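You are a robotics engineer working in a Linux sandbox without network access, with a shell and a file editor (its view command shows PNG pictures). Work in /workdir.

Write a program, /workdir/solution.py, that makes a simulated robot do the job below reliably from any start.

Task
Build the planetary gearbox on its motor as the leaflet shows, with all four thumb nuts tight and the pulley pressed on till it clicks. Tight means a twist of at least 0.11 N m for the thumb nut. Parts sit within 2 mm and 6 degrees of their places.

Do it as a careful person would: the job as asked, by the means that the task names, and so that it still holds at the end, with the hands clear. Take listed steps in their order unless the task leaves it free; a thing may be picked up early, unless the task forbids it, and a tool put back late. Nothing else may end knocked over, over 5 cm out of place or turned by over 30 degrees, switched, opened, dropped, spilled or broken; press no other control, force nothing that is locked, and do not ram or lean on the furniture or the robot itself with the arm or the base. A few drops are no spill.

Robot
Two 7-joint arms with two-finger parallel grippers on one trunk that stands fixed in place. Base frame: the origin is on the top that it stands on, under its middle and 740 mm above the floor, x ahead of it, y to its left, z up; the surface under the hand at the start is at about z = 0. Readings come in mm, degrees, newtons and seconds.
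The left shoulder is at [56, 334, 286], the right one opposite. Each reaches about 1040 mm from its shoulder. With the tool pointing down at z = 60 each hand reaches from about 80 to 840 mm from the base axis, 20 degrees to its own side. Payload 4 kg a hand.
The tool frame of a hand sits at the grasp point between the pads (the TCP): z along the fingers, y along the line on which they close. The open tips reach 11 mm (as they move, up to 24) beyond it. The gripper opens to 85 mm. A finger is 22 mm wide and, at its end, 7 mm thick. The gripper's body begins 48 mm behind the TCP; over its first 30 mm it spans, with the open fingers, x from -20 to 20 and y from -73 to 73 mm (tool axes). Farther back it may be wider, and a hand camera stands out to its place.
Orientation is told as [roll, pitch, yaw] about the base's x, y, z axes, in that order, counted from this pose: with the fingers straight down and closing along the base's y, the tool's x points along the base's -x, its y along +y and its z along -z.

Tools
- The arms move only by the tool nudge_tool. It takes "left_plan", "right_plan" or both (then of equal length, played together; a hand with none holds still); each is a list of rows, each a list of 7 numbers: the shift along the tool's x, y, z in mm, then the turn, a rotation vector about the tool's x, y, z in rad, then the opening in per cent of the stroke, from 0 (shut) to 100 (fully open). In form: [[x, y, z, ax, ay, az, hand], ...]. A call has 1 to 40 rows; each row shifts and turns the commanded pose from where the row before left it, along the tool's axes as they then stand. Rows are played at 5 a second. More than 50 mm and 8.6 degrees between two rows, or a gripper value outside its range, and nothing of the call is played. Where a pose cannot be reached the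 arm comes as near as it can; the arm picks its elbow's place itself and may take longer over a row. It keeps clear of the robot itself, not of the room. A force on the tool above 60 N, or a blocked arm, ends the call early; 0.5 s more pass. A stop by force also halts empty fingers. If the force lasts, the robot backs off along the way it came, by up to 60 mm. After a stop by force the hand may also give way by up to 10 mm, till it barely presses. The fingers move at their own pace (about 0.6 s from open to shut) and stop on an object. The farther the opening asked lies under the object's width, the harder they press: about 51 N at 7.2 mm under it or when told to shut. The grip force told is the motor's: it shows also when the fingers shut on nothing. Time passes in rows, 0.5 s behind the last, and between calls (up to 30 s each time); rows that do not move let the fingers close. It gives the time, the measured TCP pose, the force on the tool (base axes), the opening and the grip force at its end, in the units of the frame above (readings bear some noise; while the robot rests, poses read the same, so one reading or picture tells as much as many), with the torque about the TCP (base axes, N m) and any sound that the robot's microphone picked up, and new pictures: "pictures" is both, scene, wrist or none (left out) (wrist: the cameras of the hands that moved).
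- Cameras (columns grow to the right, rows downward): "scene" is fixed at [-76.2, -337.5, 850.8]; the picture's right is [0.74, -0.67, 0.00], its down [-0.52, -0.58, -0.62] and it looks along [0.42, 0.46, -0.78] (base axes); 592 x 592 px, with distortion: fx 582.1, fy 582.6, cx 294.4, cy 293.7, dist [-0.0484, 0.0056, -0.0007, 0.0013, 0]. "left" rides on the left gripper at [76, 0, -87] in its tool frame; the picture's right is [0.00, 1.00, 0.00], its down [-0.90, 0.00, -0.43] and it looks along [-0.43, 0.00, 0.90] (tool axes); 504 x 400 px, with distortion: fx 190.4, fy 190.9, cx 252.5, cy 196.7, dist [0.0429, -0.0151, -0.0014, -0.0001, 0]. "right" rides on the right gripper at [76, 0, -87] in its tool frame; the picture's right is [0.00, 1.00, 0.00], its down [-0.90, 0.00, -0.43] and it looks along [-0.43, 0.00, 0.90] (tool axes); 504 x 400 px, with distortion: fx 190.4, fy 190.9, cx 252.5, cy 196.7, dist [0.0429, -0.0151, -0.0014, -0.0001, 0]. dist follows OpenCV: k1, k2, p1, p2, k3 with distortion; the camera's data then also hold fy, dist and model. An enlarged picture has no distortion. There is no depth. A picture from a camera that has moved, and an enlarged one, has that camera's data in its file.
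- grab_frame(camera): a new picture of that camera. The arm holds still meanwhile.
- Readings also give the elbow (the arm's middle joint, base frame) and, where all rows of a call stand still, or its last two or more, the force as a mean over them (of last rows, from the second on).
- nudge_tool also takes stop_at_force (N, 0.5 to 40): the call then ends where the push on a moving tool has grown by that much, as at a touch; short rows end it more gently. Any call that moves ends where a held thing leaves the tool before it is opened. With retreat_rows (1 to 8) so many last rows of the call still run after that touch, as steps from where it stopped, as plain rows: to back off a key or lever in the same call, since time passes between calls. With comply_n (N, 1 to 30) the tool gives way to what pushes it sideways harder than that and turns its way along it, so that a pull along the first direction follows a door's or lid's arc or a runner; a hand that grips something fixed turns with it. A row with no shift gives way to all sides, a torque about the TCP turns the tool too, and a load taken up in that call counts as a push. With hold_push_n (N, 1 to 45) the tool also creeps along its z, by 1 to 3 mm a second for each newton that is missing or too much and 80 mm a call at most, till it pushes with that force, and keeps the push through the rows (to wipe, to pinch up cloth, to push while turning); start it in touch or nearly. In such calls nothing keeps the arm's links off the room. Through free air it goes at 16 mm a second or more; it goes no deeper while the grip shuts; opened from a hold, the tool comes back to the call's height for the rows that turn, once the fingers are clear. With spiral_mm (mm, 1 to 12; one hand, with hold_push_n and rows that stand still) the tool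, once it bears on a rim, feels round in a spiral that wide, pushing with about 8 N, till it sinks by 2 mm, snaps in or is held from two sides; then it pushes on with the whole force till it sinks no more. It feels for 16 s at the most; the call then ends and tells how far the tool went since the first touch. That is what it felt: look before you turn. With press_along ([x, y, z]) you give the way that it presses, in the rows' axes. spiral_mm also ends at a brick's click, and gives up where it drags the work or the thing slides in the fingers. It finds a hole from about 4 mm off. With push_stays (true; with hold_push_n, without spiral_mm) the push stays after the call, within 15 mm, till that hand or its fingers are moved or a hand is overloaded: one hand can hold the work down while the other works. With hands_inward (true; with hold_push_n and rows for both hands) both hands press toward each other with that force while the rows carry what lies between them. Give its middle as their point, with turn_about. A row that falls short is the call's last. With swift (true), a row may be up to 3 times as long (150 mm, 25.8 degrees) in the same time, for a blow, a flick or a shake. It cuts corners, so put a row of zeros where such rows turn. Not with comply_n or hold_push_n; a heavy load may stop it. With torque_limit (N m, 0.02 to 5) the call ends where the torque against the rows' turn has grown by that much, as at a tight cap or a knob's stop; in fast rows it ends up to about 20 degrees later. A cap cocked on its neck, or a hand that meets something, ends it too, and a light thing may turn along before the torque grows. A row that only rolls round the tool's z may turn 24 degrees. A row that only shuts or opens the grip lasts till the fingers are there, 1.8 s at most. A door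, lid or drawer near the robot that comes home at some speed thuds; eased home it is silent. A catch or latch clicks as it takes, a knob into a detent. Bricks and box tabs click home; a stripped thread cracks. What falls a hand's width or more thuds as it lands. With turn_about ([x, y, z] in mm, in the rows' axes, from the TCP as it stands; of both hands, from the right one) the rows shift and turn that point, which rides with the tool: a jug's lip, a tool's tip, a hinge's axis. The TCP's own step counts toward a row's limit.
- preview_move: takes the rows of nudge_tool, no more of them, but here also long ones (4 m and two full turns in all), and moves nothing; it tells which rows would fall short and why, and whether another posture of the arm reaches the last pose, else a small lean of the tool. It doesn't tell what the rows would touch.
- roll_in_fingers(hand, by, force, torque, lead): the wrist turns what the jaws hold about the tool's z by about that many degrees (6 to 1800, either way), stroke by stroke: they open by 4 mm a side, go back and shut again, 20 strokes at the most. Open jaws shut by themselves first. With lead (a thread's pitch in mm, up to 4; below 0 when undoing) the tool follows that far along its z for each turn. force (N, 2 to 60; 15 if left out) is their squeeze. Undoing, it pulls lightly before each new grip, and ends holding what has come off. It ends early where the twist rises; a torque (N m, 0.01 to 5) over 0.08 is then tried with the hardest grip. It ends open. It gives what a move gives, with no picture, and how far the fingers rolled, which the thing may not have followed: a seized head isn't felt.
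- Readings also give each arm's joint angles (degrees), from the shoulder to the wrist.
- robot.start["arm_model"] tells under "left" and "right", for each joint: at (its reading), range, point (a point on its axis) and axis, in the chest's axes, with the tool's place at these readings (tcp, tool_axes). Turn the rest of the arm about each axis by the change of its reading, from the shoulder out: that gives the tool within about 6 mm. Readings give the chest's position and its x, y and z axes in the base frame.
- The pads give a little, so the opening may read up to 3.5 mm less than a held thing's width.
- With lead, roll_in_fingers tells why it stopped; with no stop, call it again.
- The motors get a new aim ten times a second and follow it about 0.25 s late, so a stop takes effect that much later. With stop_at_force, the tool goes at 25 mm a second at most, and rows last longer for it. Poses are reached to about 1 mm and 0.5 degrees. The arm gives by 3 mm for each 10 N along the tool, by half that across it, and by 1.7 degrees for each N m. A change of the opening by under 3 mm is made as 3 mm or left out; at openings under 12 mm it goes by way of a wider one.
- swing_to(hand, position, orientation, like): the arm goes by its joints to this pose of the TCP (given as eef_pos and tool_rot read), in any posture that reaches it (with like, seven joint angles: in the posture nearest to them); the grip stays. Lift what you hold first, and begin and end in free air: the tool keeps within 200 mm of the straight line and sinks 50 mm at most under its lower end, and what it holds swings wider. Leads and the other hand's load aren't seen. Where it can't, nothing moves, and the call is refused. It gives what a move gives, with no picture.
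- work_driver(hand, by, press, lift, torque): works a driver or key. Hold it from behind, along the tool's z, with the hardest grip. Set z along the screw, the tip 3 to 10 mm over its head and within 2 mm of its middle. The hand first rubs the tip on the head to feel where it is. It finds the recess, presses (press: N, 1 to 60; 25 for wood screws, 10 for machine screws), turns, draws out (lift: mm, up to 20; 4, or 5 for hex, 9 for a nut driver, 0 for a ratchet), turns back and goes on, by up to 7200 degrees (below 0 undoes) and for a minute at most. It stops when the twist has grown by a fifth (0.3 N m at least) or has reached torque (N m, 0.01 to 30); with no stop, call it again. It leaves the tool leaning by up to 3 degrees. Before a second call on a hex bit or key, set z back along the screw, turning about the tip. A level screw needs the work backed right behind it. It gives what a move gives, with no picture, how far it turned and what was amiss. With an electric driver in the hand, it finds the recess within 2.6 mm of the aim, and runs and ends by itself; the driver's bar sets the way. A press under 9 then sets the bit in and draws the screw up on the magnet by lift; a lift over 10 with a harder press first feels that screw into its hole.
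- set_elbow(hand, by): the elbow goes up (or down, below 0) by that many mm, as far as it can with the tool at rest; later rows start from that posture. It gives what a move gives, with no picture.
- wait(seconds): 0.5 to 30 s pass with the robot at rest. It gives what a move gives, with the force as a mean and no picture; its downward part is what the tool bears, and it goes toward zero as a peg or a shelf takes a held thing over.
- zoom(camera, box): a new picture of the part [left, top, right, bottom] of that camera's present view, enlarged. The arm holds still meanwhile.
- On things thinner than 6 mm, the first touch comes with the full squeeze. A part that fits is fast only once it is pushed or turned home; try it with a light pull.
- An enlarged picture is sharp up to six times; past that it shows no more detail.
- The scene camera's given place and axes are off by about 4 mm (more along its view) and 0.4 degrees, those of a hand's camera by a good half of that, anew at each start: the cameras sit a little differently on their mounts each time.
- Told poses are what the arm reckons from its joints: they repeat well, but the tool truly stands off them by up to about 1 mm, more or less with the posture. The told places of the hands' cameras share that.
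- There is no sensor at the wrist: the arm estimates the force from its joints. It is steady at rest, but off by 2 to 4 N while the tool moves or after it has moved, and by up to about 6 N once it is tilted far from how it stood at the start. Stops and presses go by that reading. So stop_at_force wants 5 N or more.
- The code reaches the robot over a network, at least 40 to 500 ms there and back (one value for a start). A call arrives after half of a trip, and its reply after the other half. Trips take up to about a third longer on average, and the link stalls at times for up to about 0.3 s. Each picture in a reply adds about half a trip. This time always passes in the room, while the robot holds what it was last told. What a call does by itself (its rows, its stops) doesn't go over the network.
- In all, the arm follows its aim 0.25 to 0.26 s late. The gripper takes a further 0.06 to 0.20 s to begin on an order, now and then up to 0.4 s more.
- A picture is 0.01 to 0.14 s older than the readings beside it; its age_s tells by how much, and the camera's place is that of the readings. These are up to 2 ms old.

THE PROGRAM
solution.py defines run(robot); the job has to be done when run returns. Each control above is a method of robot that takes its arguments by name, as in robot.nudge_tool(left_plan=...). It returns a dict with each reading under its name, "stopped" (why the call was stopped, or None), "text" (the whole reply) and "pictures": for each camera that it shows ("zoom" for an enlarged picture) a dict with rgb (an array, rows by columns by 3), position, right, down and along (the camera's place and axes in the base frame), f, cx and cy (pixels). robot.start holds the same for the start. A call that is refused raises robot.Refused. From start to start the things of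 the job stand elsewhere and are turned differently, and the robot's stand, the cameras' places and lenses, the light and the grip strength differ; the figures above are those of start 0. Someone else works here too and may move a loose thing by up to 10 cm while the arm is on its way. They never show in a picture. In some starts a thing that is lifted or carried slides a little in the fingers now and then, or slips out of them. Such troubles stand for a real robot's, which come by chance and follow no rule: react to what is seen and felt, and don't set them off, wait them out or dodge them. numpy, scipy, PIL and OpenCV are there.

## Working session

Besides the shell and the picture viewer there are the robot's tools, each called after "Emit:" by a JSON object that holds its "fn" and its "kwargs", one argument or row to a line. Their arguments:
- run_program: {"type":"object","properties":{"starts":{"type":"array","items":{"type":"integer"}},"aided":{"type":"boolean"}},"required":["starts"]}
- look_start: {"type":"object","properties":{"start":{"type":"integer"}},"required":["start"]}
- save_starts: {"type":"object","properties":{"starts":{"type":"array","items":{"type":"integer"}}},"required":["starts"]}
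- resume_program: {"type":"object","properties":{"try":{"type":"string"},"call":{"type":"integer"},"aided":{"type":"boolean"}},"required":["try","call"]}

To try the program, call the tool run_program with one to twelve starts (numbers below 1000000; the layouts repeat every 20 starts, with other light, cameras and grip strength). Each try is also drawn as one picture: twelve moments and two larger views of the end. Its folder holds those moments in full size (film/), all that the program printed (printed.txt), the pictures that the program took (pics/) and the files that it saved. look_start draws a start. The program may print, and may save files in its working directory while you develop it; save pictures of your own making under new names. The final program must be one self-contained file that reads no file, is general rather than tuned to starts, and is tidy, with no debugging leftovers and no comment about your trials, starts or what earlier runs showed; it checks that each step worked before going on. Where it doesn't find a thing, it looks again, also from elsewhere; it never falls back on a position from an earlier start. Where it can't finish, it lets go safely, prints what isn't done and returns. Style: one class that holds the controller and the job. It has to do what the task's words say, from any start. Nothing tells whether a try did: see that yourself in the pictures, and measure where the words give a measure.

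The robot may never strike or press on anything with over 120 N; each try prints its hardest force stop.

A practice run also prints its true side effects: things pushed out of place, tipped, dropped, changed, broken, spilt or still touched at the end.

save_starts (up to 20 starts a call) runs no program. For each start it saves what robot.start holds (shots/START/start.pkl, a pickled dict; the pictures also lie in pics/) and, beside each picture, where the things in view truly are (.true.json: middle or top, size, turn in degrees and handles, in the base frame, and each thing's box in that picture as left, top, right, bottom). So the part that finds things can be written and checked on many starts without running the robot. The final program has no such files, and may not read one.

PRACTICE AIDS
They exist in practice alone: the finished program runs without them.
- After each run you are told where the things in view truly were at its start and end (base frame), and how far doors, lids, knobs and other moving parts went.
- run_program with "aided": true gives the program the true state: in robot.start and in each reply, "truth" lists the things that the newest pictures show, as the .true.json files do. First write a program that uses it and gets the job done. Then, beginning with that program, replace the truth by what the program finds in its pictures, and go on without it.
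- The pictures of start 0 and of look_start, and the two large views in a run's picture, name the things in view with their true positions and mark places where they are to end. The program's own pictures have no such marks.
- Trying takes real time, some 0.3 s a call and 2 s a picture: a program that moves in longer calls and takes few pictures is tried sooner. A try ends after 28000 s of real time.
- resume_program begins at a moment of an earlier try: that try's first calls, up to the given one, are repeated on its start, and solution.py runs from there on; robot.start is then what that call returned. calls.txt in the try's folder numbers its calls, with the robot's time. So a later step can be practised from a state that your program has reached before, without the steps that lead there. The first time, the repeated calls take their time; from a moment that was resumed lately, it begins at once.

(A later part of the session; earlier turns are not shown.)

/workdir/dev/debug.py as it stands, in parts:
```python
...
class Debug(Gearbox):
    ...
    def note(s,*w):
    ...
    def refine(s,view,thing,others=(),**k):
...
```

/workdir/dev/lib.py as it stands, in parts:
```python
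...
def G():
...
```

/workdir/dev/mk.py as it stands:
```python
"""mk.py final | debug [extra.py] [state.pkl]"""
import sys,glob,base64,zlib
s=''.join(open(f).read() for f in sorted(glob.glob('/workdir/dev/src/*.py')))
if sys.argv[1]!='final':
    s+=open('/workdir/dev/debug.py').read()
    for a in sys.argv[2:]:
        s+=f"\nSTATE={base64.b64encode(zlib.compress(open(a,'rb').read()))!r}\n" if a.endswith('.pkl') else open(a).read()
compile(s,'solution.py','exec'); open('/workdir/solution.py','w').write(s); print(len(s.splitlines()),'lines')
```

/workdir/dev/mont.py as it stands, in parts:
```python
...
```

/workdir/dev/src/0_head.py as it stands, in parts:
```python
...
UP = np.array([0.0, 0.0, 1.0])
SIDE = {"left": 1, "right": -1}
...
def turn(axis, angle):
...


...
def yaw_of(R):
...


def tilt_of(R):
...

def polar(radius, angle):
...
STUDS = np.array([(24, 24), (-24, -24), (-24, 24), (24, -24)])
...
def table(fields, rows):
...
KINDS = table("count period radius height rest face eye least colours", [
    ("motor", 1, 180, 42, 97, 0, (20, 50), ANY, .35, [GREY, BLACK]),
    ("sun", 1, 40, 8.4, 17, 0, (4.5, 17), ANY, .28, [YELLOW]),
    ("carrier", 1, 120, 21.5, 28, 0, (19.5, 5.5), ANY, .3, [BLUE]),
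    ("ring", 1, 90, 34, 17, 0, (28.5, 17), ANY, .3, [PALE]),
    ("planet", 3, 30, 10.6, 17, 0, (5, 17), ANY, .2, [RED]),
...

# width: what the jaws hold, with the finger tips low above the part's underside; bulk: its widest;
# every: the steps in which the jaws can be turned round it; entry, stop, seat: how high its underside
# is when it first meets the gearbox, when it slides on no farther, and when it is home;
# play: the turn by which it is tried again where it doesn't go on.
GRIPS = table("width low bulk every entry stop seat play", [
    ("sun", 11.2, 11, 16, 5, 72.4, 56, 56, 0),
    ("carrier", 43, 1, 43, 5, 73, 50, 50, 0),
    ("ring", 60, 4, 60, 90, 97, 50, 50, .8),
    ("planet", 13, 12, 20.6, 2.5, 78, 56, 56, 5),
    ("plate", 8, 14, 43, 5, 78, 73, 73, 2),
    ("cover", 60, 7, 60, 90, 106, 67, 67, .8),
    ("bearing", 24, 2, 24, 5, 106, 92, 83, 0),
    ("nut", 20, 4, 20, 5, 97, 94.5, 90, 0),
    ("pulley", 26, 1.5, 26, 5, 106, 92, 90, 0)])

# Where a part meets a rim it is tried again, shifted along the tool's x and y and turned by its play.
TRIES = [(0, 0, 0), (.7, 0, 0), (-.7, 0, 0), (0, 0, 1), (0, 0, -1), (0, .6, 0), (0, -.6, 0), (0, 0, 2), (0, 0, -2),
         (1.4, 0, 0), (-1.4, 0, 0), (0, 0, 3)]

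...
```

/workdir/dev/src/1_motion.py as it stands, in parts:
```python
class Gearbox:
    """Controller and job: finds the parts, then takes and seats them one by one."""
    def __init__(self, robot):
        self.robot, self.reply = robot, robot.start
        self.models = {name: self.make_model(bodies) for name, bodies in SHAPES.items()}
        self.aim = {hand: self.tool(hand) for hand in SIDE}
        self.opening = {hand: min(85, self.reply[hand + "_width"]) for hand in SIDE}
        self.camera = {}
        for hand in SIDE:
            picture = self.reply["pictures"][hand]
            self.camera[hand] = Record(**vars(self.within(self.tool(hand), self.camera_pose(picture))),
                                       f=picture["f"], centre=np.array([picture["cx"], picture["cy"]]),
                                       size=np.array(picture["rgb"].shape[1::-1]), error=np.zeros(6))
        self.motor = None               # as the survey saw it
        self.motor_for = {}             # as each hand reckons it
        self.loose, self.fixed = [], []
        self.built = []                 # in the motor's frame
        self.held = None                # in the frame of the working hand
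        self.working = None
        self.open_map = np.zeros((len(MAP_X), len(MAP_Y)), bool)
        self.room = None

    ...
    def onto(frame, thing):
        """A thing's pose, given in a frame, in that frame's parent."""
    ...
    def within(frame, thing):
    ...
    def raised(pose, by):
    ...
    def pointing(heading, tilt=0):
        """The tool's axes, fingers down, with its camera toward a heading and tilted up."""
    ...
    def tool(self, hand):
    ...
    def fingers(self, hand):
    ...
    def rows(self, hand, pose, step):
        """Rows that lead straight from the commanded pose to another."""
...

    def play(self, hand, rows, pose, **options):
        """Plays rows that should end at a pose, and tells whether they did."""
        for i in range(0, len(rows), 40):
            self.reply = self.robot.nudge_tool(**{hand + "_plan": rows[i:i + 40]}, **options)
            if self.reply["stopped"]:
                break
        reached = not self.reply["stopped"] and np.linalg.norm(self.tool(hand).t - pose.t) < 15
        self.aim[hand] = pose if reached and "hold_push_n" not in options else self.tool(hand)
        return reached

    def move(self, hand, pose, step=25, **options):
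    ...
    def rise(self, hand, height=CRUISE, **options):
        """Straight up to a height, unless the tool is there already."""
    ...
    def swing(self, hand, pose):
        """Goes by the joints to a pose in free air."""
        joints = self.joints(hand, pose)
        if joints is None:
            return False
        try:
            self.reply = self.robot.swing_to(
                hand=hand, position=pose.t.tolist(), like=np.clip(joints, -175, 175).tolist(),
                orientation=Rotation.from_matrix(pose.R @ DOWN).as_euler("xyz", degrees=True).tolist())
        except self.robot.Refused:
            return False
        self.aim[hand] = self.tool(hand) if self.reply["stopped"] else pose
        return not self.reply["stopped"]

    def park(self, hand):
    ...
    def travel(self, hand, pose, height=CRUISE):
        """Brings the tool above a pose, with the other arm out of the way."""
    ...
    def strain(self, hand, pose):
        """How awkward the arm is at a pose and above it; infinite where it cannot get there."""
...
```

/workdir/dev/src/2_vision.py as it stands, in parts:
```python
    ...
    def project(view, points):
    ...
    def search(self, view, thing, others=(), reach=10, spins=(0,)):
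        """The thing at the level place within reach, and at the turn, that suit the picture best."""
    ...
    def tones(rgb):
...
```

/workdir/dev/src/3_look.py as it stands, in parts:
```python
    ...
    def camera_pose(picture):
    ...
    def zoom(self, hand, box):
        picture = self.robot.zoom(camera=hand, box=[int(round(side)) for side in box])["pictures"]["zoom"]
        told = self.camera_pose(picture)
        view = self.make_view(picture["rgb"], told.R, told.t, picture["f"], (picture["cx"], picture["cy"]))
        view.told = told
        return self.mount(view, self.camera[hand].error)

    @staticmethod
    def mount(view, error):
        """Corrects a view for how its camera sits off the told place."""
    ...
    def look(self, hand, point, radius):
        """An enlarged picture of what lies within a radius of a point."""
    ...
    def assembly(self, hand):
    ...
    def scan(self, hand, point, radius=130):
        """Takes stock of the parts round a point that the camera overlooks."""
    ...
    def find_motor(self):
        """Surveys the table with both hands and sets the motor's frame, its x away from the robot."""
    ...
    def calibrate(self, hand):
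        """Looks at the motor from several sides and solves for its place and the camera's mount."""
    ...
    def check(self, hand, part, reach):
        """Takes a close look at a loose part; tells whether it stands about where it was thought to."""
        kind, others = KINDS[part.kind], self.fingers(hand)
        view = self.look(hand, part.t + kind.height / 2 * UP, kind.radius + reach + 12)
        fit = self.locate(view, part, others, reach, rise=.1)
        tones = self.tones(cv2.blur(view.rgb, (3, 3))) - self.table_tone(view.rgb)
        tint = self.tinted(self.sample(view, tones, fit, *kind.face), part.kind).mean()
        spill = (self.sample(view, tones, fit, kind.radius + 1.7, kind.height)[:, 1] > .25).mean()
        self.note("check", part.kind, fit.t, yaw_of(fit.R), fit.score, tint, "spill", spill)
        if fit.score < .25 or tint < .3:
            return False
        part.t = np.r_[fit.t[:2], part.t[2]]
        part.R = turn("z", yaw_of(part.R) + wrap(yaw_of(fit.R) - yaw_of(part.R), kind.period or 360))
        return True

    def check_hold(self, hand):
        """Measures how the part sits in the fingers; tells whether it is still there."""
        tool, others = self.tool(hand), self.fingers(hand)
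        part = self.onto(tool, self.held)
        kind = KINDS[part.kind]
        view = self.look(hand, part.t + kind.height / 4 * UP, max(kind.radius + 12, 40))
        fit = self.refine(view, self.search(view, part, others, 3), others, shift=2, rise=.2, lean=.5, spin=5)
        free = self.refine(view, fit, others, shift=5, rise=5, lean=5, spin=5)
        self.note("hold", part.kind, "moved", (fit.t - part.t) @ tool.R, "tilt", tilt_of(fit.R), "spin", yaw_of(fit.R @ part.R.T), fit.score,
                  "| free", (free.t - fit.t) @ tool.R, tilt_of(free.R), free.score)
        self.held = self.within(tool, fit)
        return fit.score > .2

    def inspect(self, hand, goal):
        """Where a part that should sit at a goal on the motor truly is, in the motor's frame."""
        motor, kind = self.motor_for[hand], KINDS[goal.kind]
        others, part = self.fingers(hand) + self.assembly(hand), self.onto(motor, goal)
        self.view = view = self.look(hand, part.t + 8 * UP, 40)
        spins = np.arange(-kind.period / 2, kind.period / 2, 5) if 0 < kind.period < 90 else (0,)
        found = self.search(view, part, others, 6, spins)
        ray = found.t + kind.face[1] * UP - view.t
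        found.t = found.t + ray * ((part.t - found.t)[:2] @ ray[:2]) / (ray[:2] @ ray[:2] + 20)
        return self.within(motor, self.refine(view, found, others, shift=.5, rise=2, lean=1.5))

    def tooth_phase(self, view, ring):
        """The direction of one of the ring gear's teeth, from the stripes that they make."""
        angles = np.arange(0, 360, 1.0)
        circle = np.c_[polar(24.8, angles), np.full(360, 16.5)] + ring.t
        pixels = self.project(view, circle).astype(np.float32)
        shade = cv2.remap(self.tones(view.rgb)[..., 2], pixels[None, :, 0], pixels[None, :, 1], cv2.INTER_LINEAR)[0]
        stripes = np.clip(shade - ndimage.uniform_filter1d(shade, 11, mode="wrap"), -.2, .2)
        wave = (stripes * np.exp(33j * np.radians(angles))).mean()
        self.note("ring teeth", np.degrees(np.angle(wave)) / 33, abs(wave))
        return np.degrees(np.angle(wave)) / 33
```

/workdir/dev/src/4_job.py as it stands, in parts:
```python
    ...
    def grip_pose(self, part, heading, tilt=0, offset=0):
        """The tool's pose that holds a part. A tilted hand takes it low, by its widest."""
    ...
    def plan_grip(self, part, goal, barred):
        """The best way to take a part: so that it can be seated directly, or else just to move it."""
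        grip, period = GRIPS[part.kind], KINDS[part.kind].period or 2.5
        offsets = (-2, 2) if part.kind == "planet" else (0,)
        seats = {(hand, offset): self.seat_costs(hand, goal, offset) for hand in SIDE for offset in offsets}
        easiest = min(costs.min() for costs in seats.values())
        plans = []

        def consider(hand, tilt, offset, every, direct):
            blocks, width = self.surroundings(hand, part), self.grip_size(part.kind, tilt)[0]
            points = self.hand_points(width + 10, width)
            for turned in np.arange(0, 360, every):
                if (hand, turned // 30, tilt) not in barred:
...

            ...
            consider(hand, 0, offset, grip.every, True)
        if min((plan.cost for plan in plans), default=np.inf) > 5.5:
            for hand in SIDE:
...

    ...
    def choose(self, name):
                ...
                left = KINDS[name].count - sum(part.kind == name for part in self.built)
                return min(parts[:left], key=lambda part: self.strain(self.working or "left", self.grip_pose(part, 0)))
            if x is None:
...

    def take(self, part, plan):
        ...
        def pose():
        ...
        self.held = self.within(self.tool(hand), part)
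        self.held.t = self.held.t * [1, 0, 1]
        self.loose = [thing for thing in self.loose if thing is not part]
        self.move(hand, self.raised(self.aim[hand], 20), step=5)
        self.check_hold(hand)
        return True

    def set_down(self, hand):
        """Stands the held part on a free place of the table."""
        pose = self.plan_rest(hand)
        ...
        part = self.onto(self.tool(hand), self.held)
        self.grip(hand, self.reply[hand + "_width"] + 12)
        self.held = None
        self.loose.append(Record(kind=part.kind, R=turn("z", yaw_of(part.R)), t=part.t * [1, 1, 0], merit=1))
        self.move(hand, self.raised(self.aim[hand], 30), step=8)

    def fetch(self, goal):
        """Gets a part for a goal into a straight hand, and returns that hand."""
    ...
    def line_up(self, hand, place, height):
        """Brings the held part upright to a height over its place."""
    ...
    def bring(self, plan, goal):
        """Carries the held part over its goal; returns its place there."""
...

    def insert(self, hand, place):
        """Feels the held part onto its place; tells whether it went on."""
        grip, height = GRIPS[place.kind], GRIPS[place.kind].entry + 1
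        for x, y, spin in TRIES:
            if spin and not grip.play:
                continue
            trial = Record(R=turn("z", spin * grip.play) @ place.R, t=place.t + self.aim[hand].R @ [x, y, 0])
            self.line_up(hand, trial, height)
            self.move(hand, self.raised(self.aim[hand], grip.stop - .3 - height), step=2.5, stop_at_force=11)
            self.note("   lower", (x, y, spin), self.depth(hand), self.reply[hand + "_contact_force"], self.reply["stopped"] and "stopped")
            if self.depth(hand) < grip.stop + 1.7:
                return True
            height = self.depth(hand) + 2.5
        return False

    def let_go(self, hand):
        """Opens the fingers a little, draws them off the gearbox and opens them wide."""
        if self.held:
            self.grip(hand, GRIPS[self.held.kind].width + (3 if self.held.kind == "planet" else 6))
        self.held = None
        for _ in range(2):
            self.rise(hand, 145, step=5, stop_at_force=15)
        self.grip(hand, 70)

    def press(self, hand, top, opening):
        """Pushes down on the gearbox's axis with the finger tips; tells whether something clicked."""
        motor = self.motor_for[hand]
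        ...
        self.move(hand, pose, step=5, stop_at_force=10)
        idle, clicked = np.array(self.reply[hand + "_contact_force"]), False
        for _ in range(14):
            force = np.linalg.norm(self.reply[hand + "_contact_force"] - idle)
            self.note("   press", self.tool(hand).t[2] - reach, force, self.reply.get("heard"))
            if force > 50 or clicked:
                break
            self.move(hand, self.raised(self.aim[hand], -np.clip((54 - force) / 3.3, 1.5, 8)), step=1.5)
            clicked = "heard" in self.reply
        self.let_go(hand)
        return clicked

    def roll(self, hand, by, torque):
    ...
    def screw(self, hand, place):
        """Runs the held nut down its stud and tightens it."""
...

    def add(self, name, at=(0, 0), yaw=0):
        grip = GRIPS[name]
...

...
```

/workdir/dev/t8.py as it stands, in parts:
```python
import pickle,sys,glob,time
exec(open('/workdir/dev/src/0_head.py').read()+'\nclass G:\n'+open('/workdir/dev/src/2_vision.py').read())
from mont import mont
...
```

```bash
cd /workdir/runs; grep '^push\|^hold\|^tooth\|^plan\|^\[' 018_start7/log.txt | cut -c1-150; python ../dev/mont.py ../dev/m.png 2 1.5 016_start7/v171.jpg $(ls 018_start7/v*.jpg | tail -1)
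```

```text
tooth to sun 0.14
plan planet [297.66  41.98  -0.01] namespace(hand='left', turned=np.float64(297.5), tilt=0, offset=-2, direct=True, cost=np.float64(0.0268271016296962
hold planet moved [0.47 0.25 0.06] tilt 0.05 spin 0.08 0.71 | free [-0.59  0.05  0.79] 0.30 0.69
hold planet moved [-0.67 -0.1   0.04] tilt 0.26 spin 0.64 0.71 | free [-0.28  0.21  0.43] 1.14 0.70
push 76.66 [-0.6, 0.4, 1.2] [312.8 -28.3 112.7] [0.1, 0.1, 117.3] [-0.03, 0.1, -0.14]
push 76.26 [-1.5, 1.4, 5.4] [313.  -28.3 112.3] [0.1, 0.0, 117.3] [0.01, 0.11, -0.16]
push 76.16 [-2.0, 2.4, 9.6] [312.9 -28.2 112.2] [0.1, 0.0, 117.3] [0.05, 0.16, -0.17]
push 72.46 [-0.2, 2.5, 7.7] [312.4 -27.5 108.5] [0.1, 0.0, 117.4] [0.09, 0.45, -0.24]
push 72.26 [-1.3, 4.5, 12.9] [312.5 -27.6 108.3] [0.1, 0.0, 117.4] [0.12, 0.46, -0.24]
push 71.76 [-2.0, 5.9, 17.4] [312.7 -27.2 107.8] [0.1, 0.0, 117.4] [0.17, 0.5, -0.27]
push 71.57 [-2.7, 7.1, 21.7] [312.5 -27.1 107.6] [0.1, -0.1, 117.4] [0.22, 0.53, -0.28]
push 70.17 [-3.4, 7.7, 24.1] [312.2 -27.1 106.2] [0.1, -0.1, 117.3] [0.26, 0.51, -0.28]
push 69.86 [-3.9, 8.5, 27.7] [312.2 -27.2 105.9] [0.0, 0.0, 117.4] [0.27, 0.51, -0.28]
push 69.66 [-5.0, 10.2, 33.9] [312.2 -27.4 105.7] [0.0, 0.0, 117.4] [0.29, 0.53, -0.27]
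[-8.12 13.42 57.38] 0.60
tooth to sun 0.14
plan planet [ 187.89 -147.8    -0.  ] namespace(hand='left', turned=np.float64(322.5), tilt=0, offset=-2, direct=True, cost=np.float64(0.2970305312722
hold planet moved [0.07 0.31 0.04] tilt 0.03 spin 0.12 0.74 | free [-0.27 -0.01  0.45] 0.25 0.76
hold planet moved [-0.08 -0.36  0.01] tilt 0.34 spin 0.63 0.65 | free [-0.02  0.04  0.21] 0.80 0.61
push 76.83 [1.6, 0.7, 2.3] [310.7 -55.6 113. ] [0.1, -0.2, 51.9] [0.01, 0.05, -0.16]
push 76.33 [2.1, 0.9, 6.0] [311.1 -55.8 112.5] [0.0, -0.3, 51.9] [0.08, 0.01, -0.15]
push 72.63 [2.3, 1.4, 4.8] [310.3 -55.  108.8] [0.1, -0.3, 51.9] [0.01, 0.37, -0.16]
push 72.53 [2.1, 2.0, 8.1] [310.4 -55.3 108.7] [0.1, -0.3, 51.9] [0.07, 0.36, -0.14]
push 71.33 [1.2, 1.2, 9.8] [310.  -56.3 107.5] [0.1, -0.3, 51.9] [0.14, 0.35, -0.16]
push 70.83 [0.3, 1.6, 13.2] [310.  -56.7 107. ] [0.1, -0.2, 51.9] [0.15, 0.33, -0.13]
push 70.92 [-1.1, 2.0, 19.0] [310.  -56.7 107.1] [0.0, -0.1, 51.9] [0.16, 0.4, -0.13]
push 70.72 [-1.7, 2.8, 22.8] [310.1 -57.1 106.9] [0.0, -0.1, 51.9] [0.17, 0.4, -0.12]
push 70.62 [-1.1, 3.1, 26.1] [310.  -57.7 106.8] [-0.2, -0.1, 51.9] [0.18, 0.39, -0.12]
push 70.32 [-2.0, 2.9, 29.7] [310.1 -58.1 106.5] [-0.3, 0.0, 51.9] [0.15, 0.41, -0.1]
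push 57.33 [4.0, -1.4, 4.5] [310.7 -55.4  93.5] [0.2, -0.2, 51.9] [-0.25, 0.04, -0.14]
push 54.92 [0.3, 3.5, 12.1] [310.7 -55.1  91.1] [0.0, -0.1, 52.0] [-0.06, 0.34, -0.05]
[ -7.87 -13.56  56.9 ] 0.66
```

View /workdir/dev/m.png

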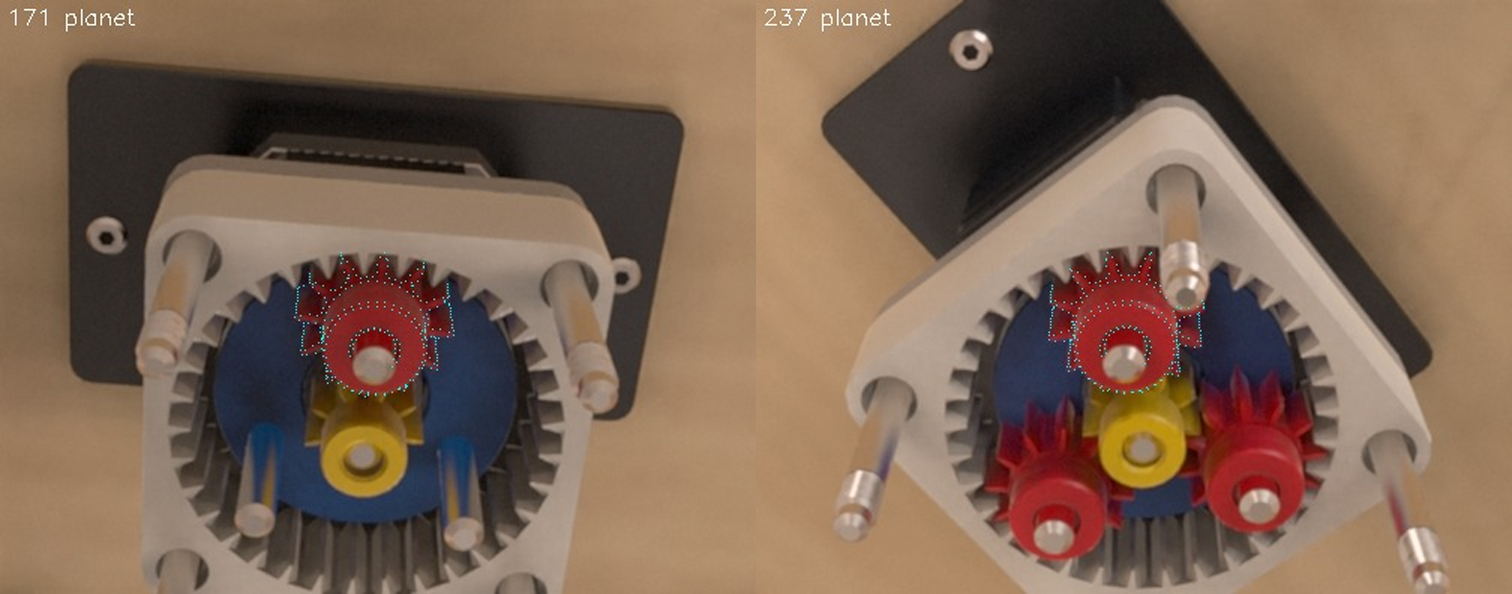

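```bash
cd /workdir/dev; cat > t14.py <<'EOF'
from lib import *
for run in ('016_start0','016_start7'):
  for f in sorted(glob.glob(f'/workdir/runs/{run}/v*.pkl'))[10:26]:
    d=Record(**pickle.load(open(f,'rb'))); c=Gearbox.within(d.tool,d.told)
    print(run[-2:],f[-7:-4],'held' if d.held else '    ',c.t,np.degrees(Rotation.from_matrix(c.R).as_rotvec()),d.told.t)
EOF
python t14.py | cut -c1-110
```

```text
t0 022      [ 75.96   0.1  -86.97] [-20.01 -20.07  88.34] [383.9  60.  276.7]
t0 025      [ 75.46  -0.28 -86.74] [-20.03 -19.95  88.33] [326.4 124.6 231.6]
t0 029      [ 76.14   0.34 -86.63] [-20.06 -20.05  88.32] [338.5   0.1 276.6]
t0 032      [ 75.62   0.13 -86.7 ] [-19.95 -20.02  88.31] [382.7  74.5 231.6]
t0 035      [ 75.8   -0.13 -86.3 ] [-19.97 -19.99  88.33] [307.6 123.7 276.2]
t0 038      [ 75.98  -0.36 -86.47] [-19.96 -19.91  88.31] [256.4  53.8 231. ]
t0 042      [ 75.43   0.25 -86.66] [-19.93 -19.99  88.36] [381.8 249.9 276.1]
t0 044      [ 74.86  -0.11 -86.23] [-19.94 -20.03  88.35] [379.8 252.9 152.7]
t0 049 held [ 75.6    0.12 -86.7 ] [-19.98 -20.08  88.32] [380.1 253.7 142.4]
t0 054 held [ 75.8    0.24 -86.5 ] [-19.92 -20.07  88.33] [371.1 117.5 202.8]
t7 022      [ 75.35  -0.21 -86.77] [-20.08 -19.95  88.38] [384.3 -49.  276.9]
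t7 025      [ 76.02   0.1  -87.17] [-20.05 -19.99  88.37] [337.4  22.6 231.7]
t7 029      [ 75.4    0.12 -86.64] [-19.93 -19.96  88.32] [ 330.4 -101.3  277.3]
t7 032      [ 75.66   0.02 -86.87] [-19.91 -19.97  88.37] [385.  -36.1 231.7]
t7 035      [ 75.73  -0.25 -87.  ] [-19.99 -20.03  88.29] [317.8  24.6 276.4]
t7 038      [ 75.51   0.11 -85.97] [-20.02 -19.99  88.31] [257.7 -36.3 231.6]
t7 042      [ 75.8   -0.4  -87.06] [-20.06 -19.97  88.34] [526.9  46.5 276.6]
t7 044      [ 75.69  -0.27 -86.57] [-20.08 -19.91  88.31] [526.5  42.5 152.9]
t7 049 held [ 76.06  -0.11 -86.73] [-20.05 -19.96  88.31] [527.4  41.7 141.7]
t7 054 held [ 75.9   -0.37 -87.  ] [-20.07 -19.99  88.3 ] [373.2  13.5 203.3]
t7 064      [ 75.99  -0.25 -86.87] [-20.1  -19.99  88.3 ] [373.2  12.3 232.3]
t7 068      [ 75.84  -0.29 -86.83] [-20.05 -20.01  88.34] [422.9 124.5 277. ]
t7 070      [ 75.67  -0.01 -86.66] [-20.08 -19.92  88.3 ] [420.2 122.3 151.5]
t7 075 held [ 75.89  -0.09 -86.43] [-20.12 -20.03  88.38] [420.1 122.5 130. ]
t7 080 held [ 75.9    0.08 -86.6 ] [-20.02 -20.04  88.29] [320.7  36.  191.5]
t7 086      [ 75.9   -0.12 -86.6 ] [-20.02 -20.01  88.32] [320.8  36.3 231.3]
```

```bash
cd /workdir/dev; cat > x1.py <<'EOF'
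def main(g):
    h='right'; base=Record(R=g.pointing(45),t=np.r_[320.,60,150]); g.travel(h,base); rng=np.random.default_rng(0)
    for i in range(8):
        p=Record(R=base.R,t=base.t+np.r_[rng.uniform(-1,1,2),-8*(i%4)])
        g.move(h,p,step=3,**({'stop_at_force':15} if i<4 else {})); out=[g.tool(h).t-p.t]
        v=g.look(h,np.r_[320.,60,50],40); c=g.camera[h]; R=v.told.R@c.R.T; out.append(v.told.t-R@c.t-p.t)
        for s in (.5,1):
            g.reply=g.robot.wait(seconds=s); out.append(g.tool(h).t-p.t)
        v=g.look(h,np.r_[320.,60,50],40); R=v.told.R@c.R.T; out.append(v.told.t-R@c.t-p.t)
        g.note('e',*out)
    g.note(g.camera[h].t)
EOF
python mk.py debug x1.py /workdir/runs/016_start0/state_38.pkl
```

```text
1208 lines
```

Emit:
{"fn": "resume_program", "kwargs": {
  "try": "016_start0",
  "call": 38
}}

```text
start 0: the program ran to its end; ended at 144 s after 42 calls; force stops 0; side effects: none; picture: runs/019_start0/film.png
truly, at the start (base frame, mm): sun gear middle [308.0, 227.0, 9.0], turned -111.0 degrees; planet carrier middle [219.0, 263.0, 14.0], turned 12.0 degrees; ring gear middle [185.0, 27.0, 9.0], turned -80.0 degrees; planet gear middle [299.0, 356.0, 9.0], turned 60.0 degrees; planet gear middle [157.0, 220.0, 9.0], turned -6.0 degrees; planet gear middle [140.0, 106.0, 9.0], turned 160.0 degrees; output plate middle [384.0, 122.0, 17.0], turned 25.0 degrees; gearbox cover middle [448.0, 14.0, 12.0], turned -66.0 degrees; output bearing middle [310.0, -65.0, 15.0], turned -90.0 degrees; thumb nut middle [363.0, -43.0, 7.0], turned 51.0 degrees; thumb nut middle [442.0, -112.0, 7.0], turned 33.0 degrees; thumb nut middle [144.0, -154.0, 7.0], turned 62.0 degrees; thumb nut middle [291.0, -254.0, 7.0], turned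 -21.0 degrees; belt pulley middle [337.0, -160.0, 9.0], turned -161.0 degrees; leaflet middle [616.0, 22.0, 133.0], turned -90.0 degrees
truly, at the end (base frame, mm): sun gear middle [308.0, 227.0, 9.0], turned -111.0 degrees; planet carrier middle [219.0, 263.0, 14.0], turned 12.0 degrees; ring gear middle [185.0, 27.0, 9.0], turned -80.0 degrees; planet gear middle [299.0, 356.0, 9.0], turned 60.0 degrees; planet gear middle [157.0, 220.0, 9.0], turned -6.0 degrees; planet gear middle [140.0, 106.0, 9.0], turned 160.0 degrees; output plate middle [384.0, 122.0, 17.0], turned 25.0 degrees; gearbox cover middle [448.0, 14.0, 12.0], turned -66.0 degrees; output bearing middle [310.0, -65.0, 15.0], turned -90.0 degrees; thumb nut middle [363.0, -43.0, 7.0], turned 51.0 degrees; thumb nut middle [442.0, -112.0, 7.0], turned 33.0 degrees; thumb nut middle [144.0, -154.0, 7.0], turned 62.0 degrees; belt pulley middle [337.0, -160.0, 9.0], turned -161.0 degrees; leaflet middle [616.0, 22.0, 133.0], turned -90.0 degrees
```

```bash
cd /workdir/runs; grep -v '^      #' 019_start0/log.txt
```

```text
e [ 0.23  0.36 -0.9 ] [-0.1   0.14 -0.66] [ 0.23  0.46 -0.6 ] [ 0.23  0.36 -0.6 ] [-0.07  0.17 -0.39]
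e [ 0.02  0.67 -0.3 ] [-0.07  0.62 -0.46] [ 0.02  0.67 -0.3 ] [ 0.02  0.77 -0.4 ] [-0.06  0.65 -0.49]
e [-0.63  0.07 -1.1 ] [-0.9   0.11 -0.8 ] [-0.53  0.27 -0.7 ] [-0.53  0.27 -0.7 ] [-0.85  0.27 -0.47]
e [-0.61  0.14 -1.5 ] [-0.72  0.2  -1.26] [-0.61  0.14 -1.2 ] [-0.61  0.14 -1.2 ] [-0.6   0.23 -1.09]
e [ 0.11  0.33 -0.6 ] [ 0.16 -0.04 -0.43] [ 0.01  0.13 -0.7 ] [ 0.01  0.13 -0.7 ] [ 0.04 -0.17 -0.5 ]
e [-0.23  0.39 -0.8 ] [-0.53  0.05 -0.66] [-0.23  0.39 -0.7 ] [-0.23  0.39 -0.7 ] [-0.61  0.08 -0.69]
e [-0.11  0.13 -0.9 ] [-0.45 -0.   -0.74] [-0.11  0.13 -0.9 ] [-0.11  0.13 -0.9 ] [-0.43 -0.07 -0.57]
e [-0.26 -0.15 -0.8 ] [-0.46 -0.39 -0.56] [-0.16 -0.15 -0.5 ] [-0.16 -0.15 -0.6 ] [-0.45 -0.36 -0.39]
[ 75.75  -0.08 -86.43]
== state 80 end
```

```bash
cd /workdir/dev; python - <<'EOF'
p='src/0_head.py'; s=open(p).read()
a=s.index('# width: what the jaws hold'); b=s.index('# Where a part meets a rim')
s=s[:a]+'''# width: what the jaws hold, with the finger tips low above the part's underside; bulk: its widest;
# every: the steps in which the jaws can be turned round it; entry, stop, seat: how high its underside
# is when it first meets the gearbox, when it slides on no farther, and when it is home;
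# push: the force that it may take; play: the turn by which it is tried again where it doesn't go on.
GRIPS = table("width low bulk every entry stop seat push play", [
    ("sun", 11.2, 11, 16, 5, 72.4, 56, 56, 20, 0),
    ("carrier", 43, 1, 43, 5, 73, 50, 50, 11, 0),
    ("ring", 60, 4, 60, 90, 97, 50, 50, 12, .8),
    ("planet", 13, 12, 20.6, 2.5, 78, 56, 56, 18, 7),
    ("plate", 8, 14, 43, 5, 78, 73, 73, 12, 2),
    ("cover", 60, 7, 60, 90, 106, 67, 67, 12, .8),
    ("bearing", 24, 1, 24, 5, 106, 96, 83, 22, 0),
    ("nut", 20, 4, 20, 5, 97, 94.5, 90, 9, 0),
    ("pulley", 26, 1.5, 26, 5, 106, 96, 90, 20, 0)])

'''+s[b:]
s=s.replace('''TRIES = [(0, 0, 0), (.7, 0, 0), (-.7, 0, 0), (0, 0, 1), (0, 0, -1), (0, .6, 0), (0, -.6, 0), (0, 0, 2), (0, 0, -2),
         (1.4, 0, 0), (-1.4, 0, 0), (0, 0, 3)]''','''TRIES = [(0, 0, 0), (.8, 0, 1), (-.8, 0, -1), (0, .8, -1), (0, -.8, 1), (1.6, 0, 0), (-1.6, 0, 0), (0, 0, 2), (0, 0, -2)]''')
open(p,'w').write(s)

p='src/1_motion.py'; s=open(p).read()
s=s.replace("size=np.array(picture[\"rgb\"].shape[1::-1]), error=np.zeros(6))","size=np.array(picture[\"rgb\"].shape[1::-1]), error=np.zeros(6), looks=1)")
s=s.replace('''        self.working = None
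        self.open_map''','''        self.working = None
        self.clicked = False
        self.open_map''')
s=s.replace('''    def play(self, hand, rows, pose, **options):
        """Plays rows that should end at a pose, and tells whether they did."""
        for i in range(0, len(rows), 40):
            self.reply = self.robot.nudge_tool(**{hand + "_plan": rows[i:i + 40]}, **options)
            if self.reply["stopped"]:
                break
        reached = not self.reply["stopped"] and np.linalg.norm(self.tool(hand).t - pose.t) < 15
        self.aim[hand] = pose if reached and "hold_push_n" not in options else self.tool(hand)
        return reached
''','''    def arrived(self, hand, pose):
        """Tells whether a move ended at its pose; breaks off where the held part is gone."""
        reached = not self.reply["stopped"] and np.linalg.norm(self.tool(hand).t - pose.t) < 35
        self.aim[hand] = pose if reached else self.tool(hand)
        self.clicked |= "snap" in self.reply.get("heard", "")
        if self.held and hand == self.working and self.reply[hand + "_width"] < self.held.width - 3.5:
            self.held = None
            raise InterruptedError("the part has left the fingers")
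        return reached

    def play(self, hand, rows, pose, **options):
        """Plays rows that should end at a pose, and tells whether they did."""
        for i in range(0, len(rows), 40):
            self.reply = self.robot.nudge_tool(**{hand + "_plan": rows[i:i + 40]}, **options)
            if self.reply["stopped"]:
                break
        return self.arrived(hand, pose)
''')
s=s.replace('''        self.aim[hand] = self.tool(hand) if self.reply["stopped"] else pose
        return not self.reply["stopped"]
''','''        return self.arrived(hand, pose)
''')
open(p,'w').write(s)

p='src/3_look.py'; s=open(p).read()
s=s.replace('''        view.told = told
        return self.mount(view, self.camera[hand].error)
''','''        camera.looks += 1
        camera.t = camera.t + (self.within(self.tool(hand), told).t - camera.t) / camera.looks
        view.told, view.tool = told, Record(R=told.R @ camera.R.T, t=told.t - told.R @ camera.R.T @ camera.t)
        return self.mount(view, camera.error)
''').replace('''        told = self.camera_pose(picture)
''','''        camera, told = self.camera[hand], self.camera_pose(picture)
''')
a=s.index('    def check_hold('); b=s.index('    def tooth_phase(')
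s=s[:a]+'''    def check_hold(self, hand):
        """Measures how the part sits in the fingers; tells whether it is still there."""
        kind, others = KINDS[self.held.kind], self.fingers(hand)
        view = self.look(hand, self.onto(self.tool(hand), self.held).t + kind.height / 4 * UP, max(kind.radius + 12, 40))
        tool = view.tool
        part = self.onto(tool, self.held)
        fit = self.refine(view, self.search(view, part, others, 4), others, shift=2, rise=.2, lean=.5, spin=5)
        free = self.refine(view, fit, others, shift=5, rise=5, lean=5, spin=5)
        self.note("hold", part.kind, "moved", (fit.t - part.t) @ tool.R, "tilt", tilt_of(fit.R), "spin", yaw_of(fit.R @ part.R.T), fit.score,
                  "| free", (free.t - part.t) @ tool.R, tilt_of(free.R), free.score)
        fit = self.within(tool, fit)
        self.held.R, self.held.t = fit.R, fit.t * [1, 0, 1]
        return fit.score > .2

    def view_gearbox(self, hand):
        """A picture of the gearbox, and the motor as it shows there."""
        motor, *built = self.assembly(hand)
        view = self.look(hand, motor.t + 75 * UP, 52)
        return view, self.refine(view, motor, self.fingers(hand) + built, shift=.5, rise=.1, spin=.3, reaches=(4, 3, 2))

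    def inspect(self, hand, goal):
        """Where a part that should sit at a goal truly is, in the motor's frame; it may be stuck higher up."""
        (view, motor), kind = self.view_gearbox(hand), KINDS[goal.kind]
        others, fits = self.fingers(hand) + self.assembly(hand), []
        spins = np.arange(-kind.period / 2, kind.period / 2, 5) if 0 < kind.period < 90 else (0,)
        for height in np.arange(goal.t[2], GRIPS[goal.kind].entry + 4, 6):
            part = self.raised(self.onto(motor, goal), height - goal.t[2])
            found = self.search(view, part, others, 3, spins)
            ray = found.t + kind.face[1] * UP - view.t
            found.t = found.t + ray * ((part.t - found.t)[:2] @ ray[:2]) / (ray[:2] @ ray[:2] + 20)
            fits.append(self.within(motor, self.refine(view, found, others, shift=.5, rise=2, lean=1.5)))
        self.note("   fits", [(round(float(fit.t[2]), 1), round(float(fit.score), 2)) for fit in fits])
        return max(fits, key=lambda fit: fit.score)

    def measure(self, part):
        """Measures afresh the place and turn of a part that is built in, and returns the picture."""
        hand = self.working
        view, motor = self.view_gearbox(hand)
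        others = self.fingers(hand) + [motor] + [self.onto(motor, other) for other in self.built if other is not part]
        fit = self.within(motor, self.refine(view, self.onto(motor, part), others, shift=.7, rise=.05, spin=4))
        self.note("measure", part.kind, fit.t, yaw_of(fit.R), fit.score)
        if fit.score > .3:
            part.R, part.t = fit.R, fit.t
        return view, motor

'''+s[b:]
a=s.index('    def tooth_phase(')
s=s[:a]+'''    def tooth_phase(self, ring):
        """The direction of one of the ring gear's teeth, from the stripes that they make."""
        (view, motor), angles = self.measure(ring), np.arange(0, 360, 1.0)
        circle = (np.c_[polar(24.8, angles), np.full(360, 16.5)] + ring.t) @ motor.R.T + motor.t
        pixels = self.project(view, circle).astype(np.float32)
        shade = cv2.remap(self.tones(view.rgb)[..., 2], pixels[None, :, 0], pixels[None, :, 1], cv2.INTER_LINEAR)[0]
        stripes = np.clip(shade - ndimage.uniform_filter1d(shade, 11, mode="wrap"), -.2, .2)
        wave = (stripes * np.exp(33j * np.radians(angles))).mean()
        self.note("ring teeth", np.degrees(np.angle(wave)) / 33, abs(wave))
        return np.degrees(np.angle(wave)) / 33
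'''
s=s.replace('''        kind, others = KINDS[part.kind], self.fingers(hand)
        view = self.look(hand, part.t + kind.height / 2 * UP, kind.radius + reach + 12)''','''        kind, others = KINDS[part.kind], self.fingers(hand) + self.assembly(hand)
        view = self.look(hand, part.t + kind.height / 2 * UP, kind.radius + reach + 12)''')
open(p,'w').write(s)

p='src/4_job.py'; s=open(p).read()
s=s.replace('''        if min((plan.cost for plan in plans), default=np.inf) > 5.5:''','''        if part.t[2] < 20 and min((plan.cost for plan in plans), default=np.inf) > 6.5:''')
s=s.replace('''                return min(parts[:left], key=lambda part: self.strain(self.working or "left", self.grip_pose(part, 0)))''','''                return max(parts[:left], key=lambda part: (part.t[2] > 20, part.merit))''')
s=s.replace('''        self.held.t = self.held.t * [1, 0, 1]
''','''        self.held.t, self.held.width = self.held.t * [1, 0, 1], held
''')
s=s.replace('''        self.grip(hand, self.reply[hand + "_width"] + 12)
        self.held = None
''','''        self.held = None
        self.grip(hand, self.reply[hand + "_width"] + 12)
''')
s=s.replace('''        self.check_hold(hand)
        if self.reply[hand + "_width"] < grip.width - 4:
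            raise RuntimeError("lost")
        return place
''','''        self.check_hold(hand)
        return place
''')
a=s.index('    def insert(')
b=s.index('    def press(')
s=s[:a]+'''    def insert(self, hand, place):
        """Feels the held part onto its place; tells whether it went on far enough to be let go."""
        grip, height = GRIPS[place.kind], GRIPS[place.kind].entry + 1
        for i, (x, y, spin) in enumerate(TRIES):
            trial = Record(R=turn("z", spin * grip.play) @ place.R, t=place.t + self.aim[hand].R @ [x, y, 0])
            self.line_up(hand, trial, height)
            self.move(hand, self.raised(self.aim[hand], grip.stop - 3 - height), step=2.5, stop_at_force=grip.push)
            depth = self.depth(hand)
            self.note("   lower", (x, y, spin), depth, self.reply[hand + "_contact_force"], self.reply["stopped"] and "stopped")
            if depth < min(grip.stop + 4, grip.entry - .8) or i > 1 and depth < grip.entry - 1.6:
                return True
            height = depth + 2.5
        return False

    def let_go(self, hand):
        """Opens the fingers a little, draws them off the gearbox and opens them wide."""
        held, self.held = self.held, None
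        if held:
            self.grip(hand, held.width + (3.5 if held.kind == "planet" else 6))
        for _ in range(2):
            self.rise(hand, 150, step=5, stop_at_force=15)
        self.grip(hand, 70)

'''+s[b:]
s=s.replace('''        idle, clicked = np.array(self.reply[hand + "_contact_force"]), False
''','''        idle = np.array(self.reply[hand + "_contact_force"])
''').replace('''            if force > 50 or clicked:''','''            if force > 50 or self.clicked:''').replace('''            clicked = "heard" in self.reply
        self.let_go(hand)
        return clicked
''','''        self.let_go(hand)
''').replace('''with the finger tips; tells whether something clicked."""''','''with the finger tips, firmly or till it clicks."""''')
a=s.index('    def add(')
s=s[:a]+'''    def place(self, goal):
        """One attempt to put a part on the gearbox; tells whether it ended over the gearbox."""
        try:
            plan = self.fetch(goal)
            hand, place = plan.hand, self.bring(plan, goal)
            if not self.insert(hand, place):
                self.set_down(hand)
                return False
            if goal.kind == "nut":
                self.note("tight", self.screw(hand, place))
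        except InterruptedError:
            hand = self.working
            spot = self.tool(hand).t
            self.note("LOST", goal.kind, spot)
            self.rise(hand, step=10)
            self.grip(hand, 85)
            self.scan(hand, spot)
            return np.linalg.norm((spot - self.motor.t)[:2]) < 45
        self.let_go(hand)
        return True

    def add(self, name, at=(0, 0), yaw=0):
        """Puts a part on the gearbox, again and again till it is seen to sit there."""
        goal = Record(kind=name, R=turn("z", yaw), t=np.r_[at, GRIPS[name].seat])
        for _ in range(6):
            self.clicked = False
            if not self.place(goal):
                continue
            hand = self.working
            part = self.inspect(hand, goal)
            self.note("inspect", name, part.t - goal.t, tilt_of(part.R), yaw_of(part.R), part.score)
            if part.score < .3:
                continue
            if name in ("bearing", "pulley") and part.t[2] < GRIPS[name].entry - .5:
                self.press(hand, part.t[2] + KINDS[name].height + 1, 12.5 if name == "bearing" else 0)
                part = self.inspect(hand, goal)
                self.note("inspect", name, part.t - goal.t, tilt_of(part.R), yaw_of(part.R), part.score, self.clicked)
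            if abs(part.t[2] - goal.t[2]) < 2.2 and tilt_of(part.R) < 4:
                self.built.append(Record(kind=name, R=turn("z", yaw_of(part.R)), t=np.r_[part.t[:2], goal.t[2]]))
                return self.built[-1]
            part = self.onto(self.motor_for[hand], part)
            self.loose.append(Record(kind=name, R=turn("z", yaw_of(part.R)), t=part.t, merit=2))
        raise RuntimeError(f"the {name} does not go to its place")

    def build(self):
        self.find_motor()
        for hand in SIDE:
            self.calibrate(hand)
        self.add("sun")
        carrier = self.add("carrier")
        phase = self.tooth_phase(self.add("ring"))
        for k in range(3):
            self.measure(carrier)
            angle = yaw_of(carrier.R) + 120 * k
            self.add("planet", carrier.t[:2] + polar(15.75, angle), angle + ((phase - angle) * 33 + 180) / 12)
        self.measure(carrier)
        self.add("plate", carrier.t[:2], yaw_of(carrier.R))
        self.add("cover")
        self.add("bearing")
        for stud in STUDS:
            self.add("nut", stud)
        self.add("pulley")
        self.park(self.working)


def run(robot):
    Gearbox(robot).build()
'''
open(p,'w').write(s)
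EOF
cat > sum.sh <<'EOF'
#!/bin/bash
# short summary of a run's logs
for d in /workdir/runs/$1_start*; do echo -n "${d##*start}: "; grep -v '^      #' $d/log.txt | awk '
/== state/{printf " %s", substr($4,1,4) "@" $3} /^   lower/{printf " %.0f%s", $5, ($NF=="stopped"?"s":"")}
/^inspect/{s=substr($0,index($0,"[")+1); gsub(/\]/," ",s); split(s,a," "); printf "(%.1f/%.2f)", a[3], a[6]}
/^plan/{printf ($0 ~ /direct=False/ ? "T" : "")} /^LOST/{printf " LOST"} /^   roll/{printf " r%d", $2} /^tight False/{printf " NOTTIGHT"} /Error/{printf " %s", $0}
END{print ""}'; done
EOF
chmod +x sum.sh; python mk.py debug
```

```text
1244 lines
```

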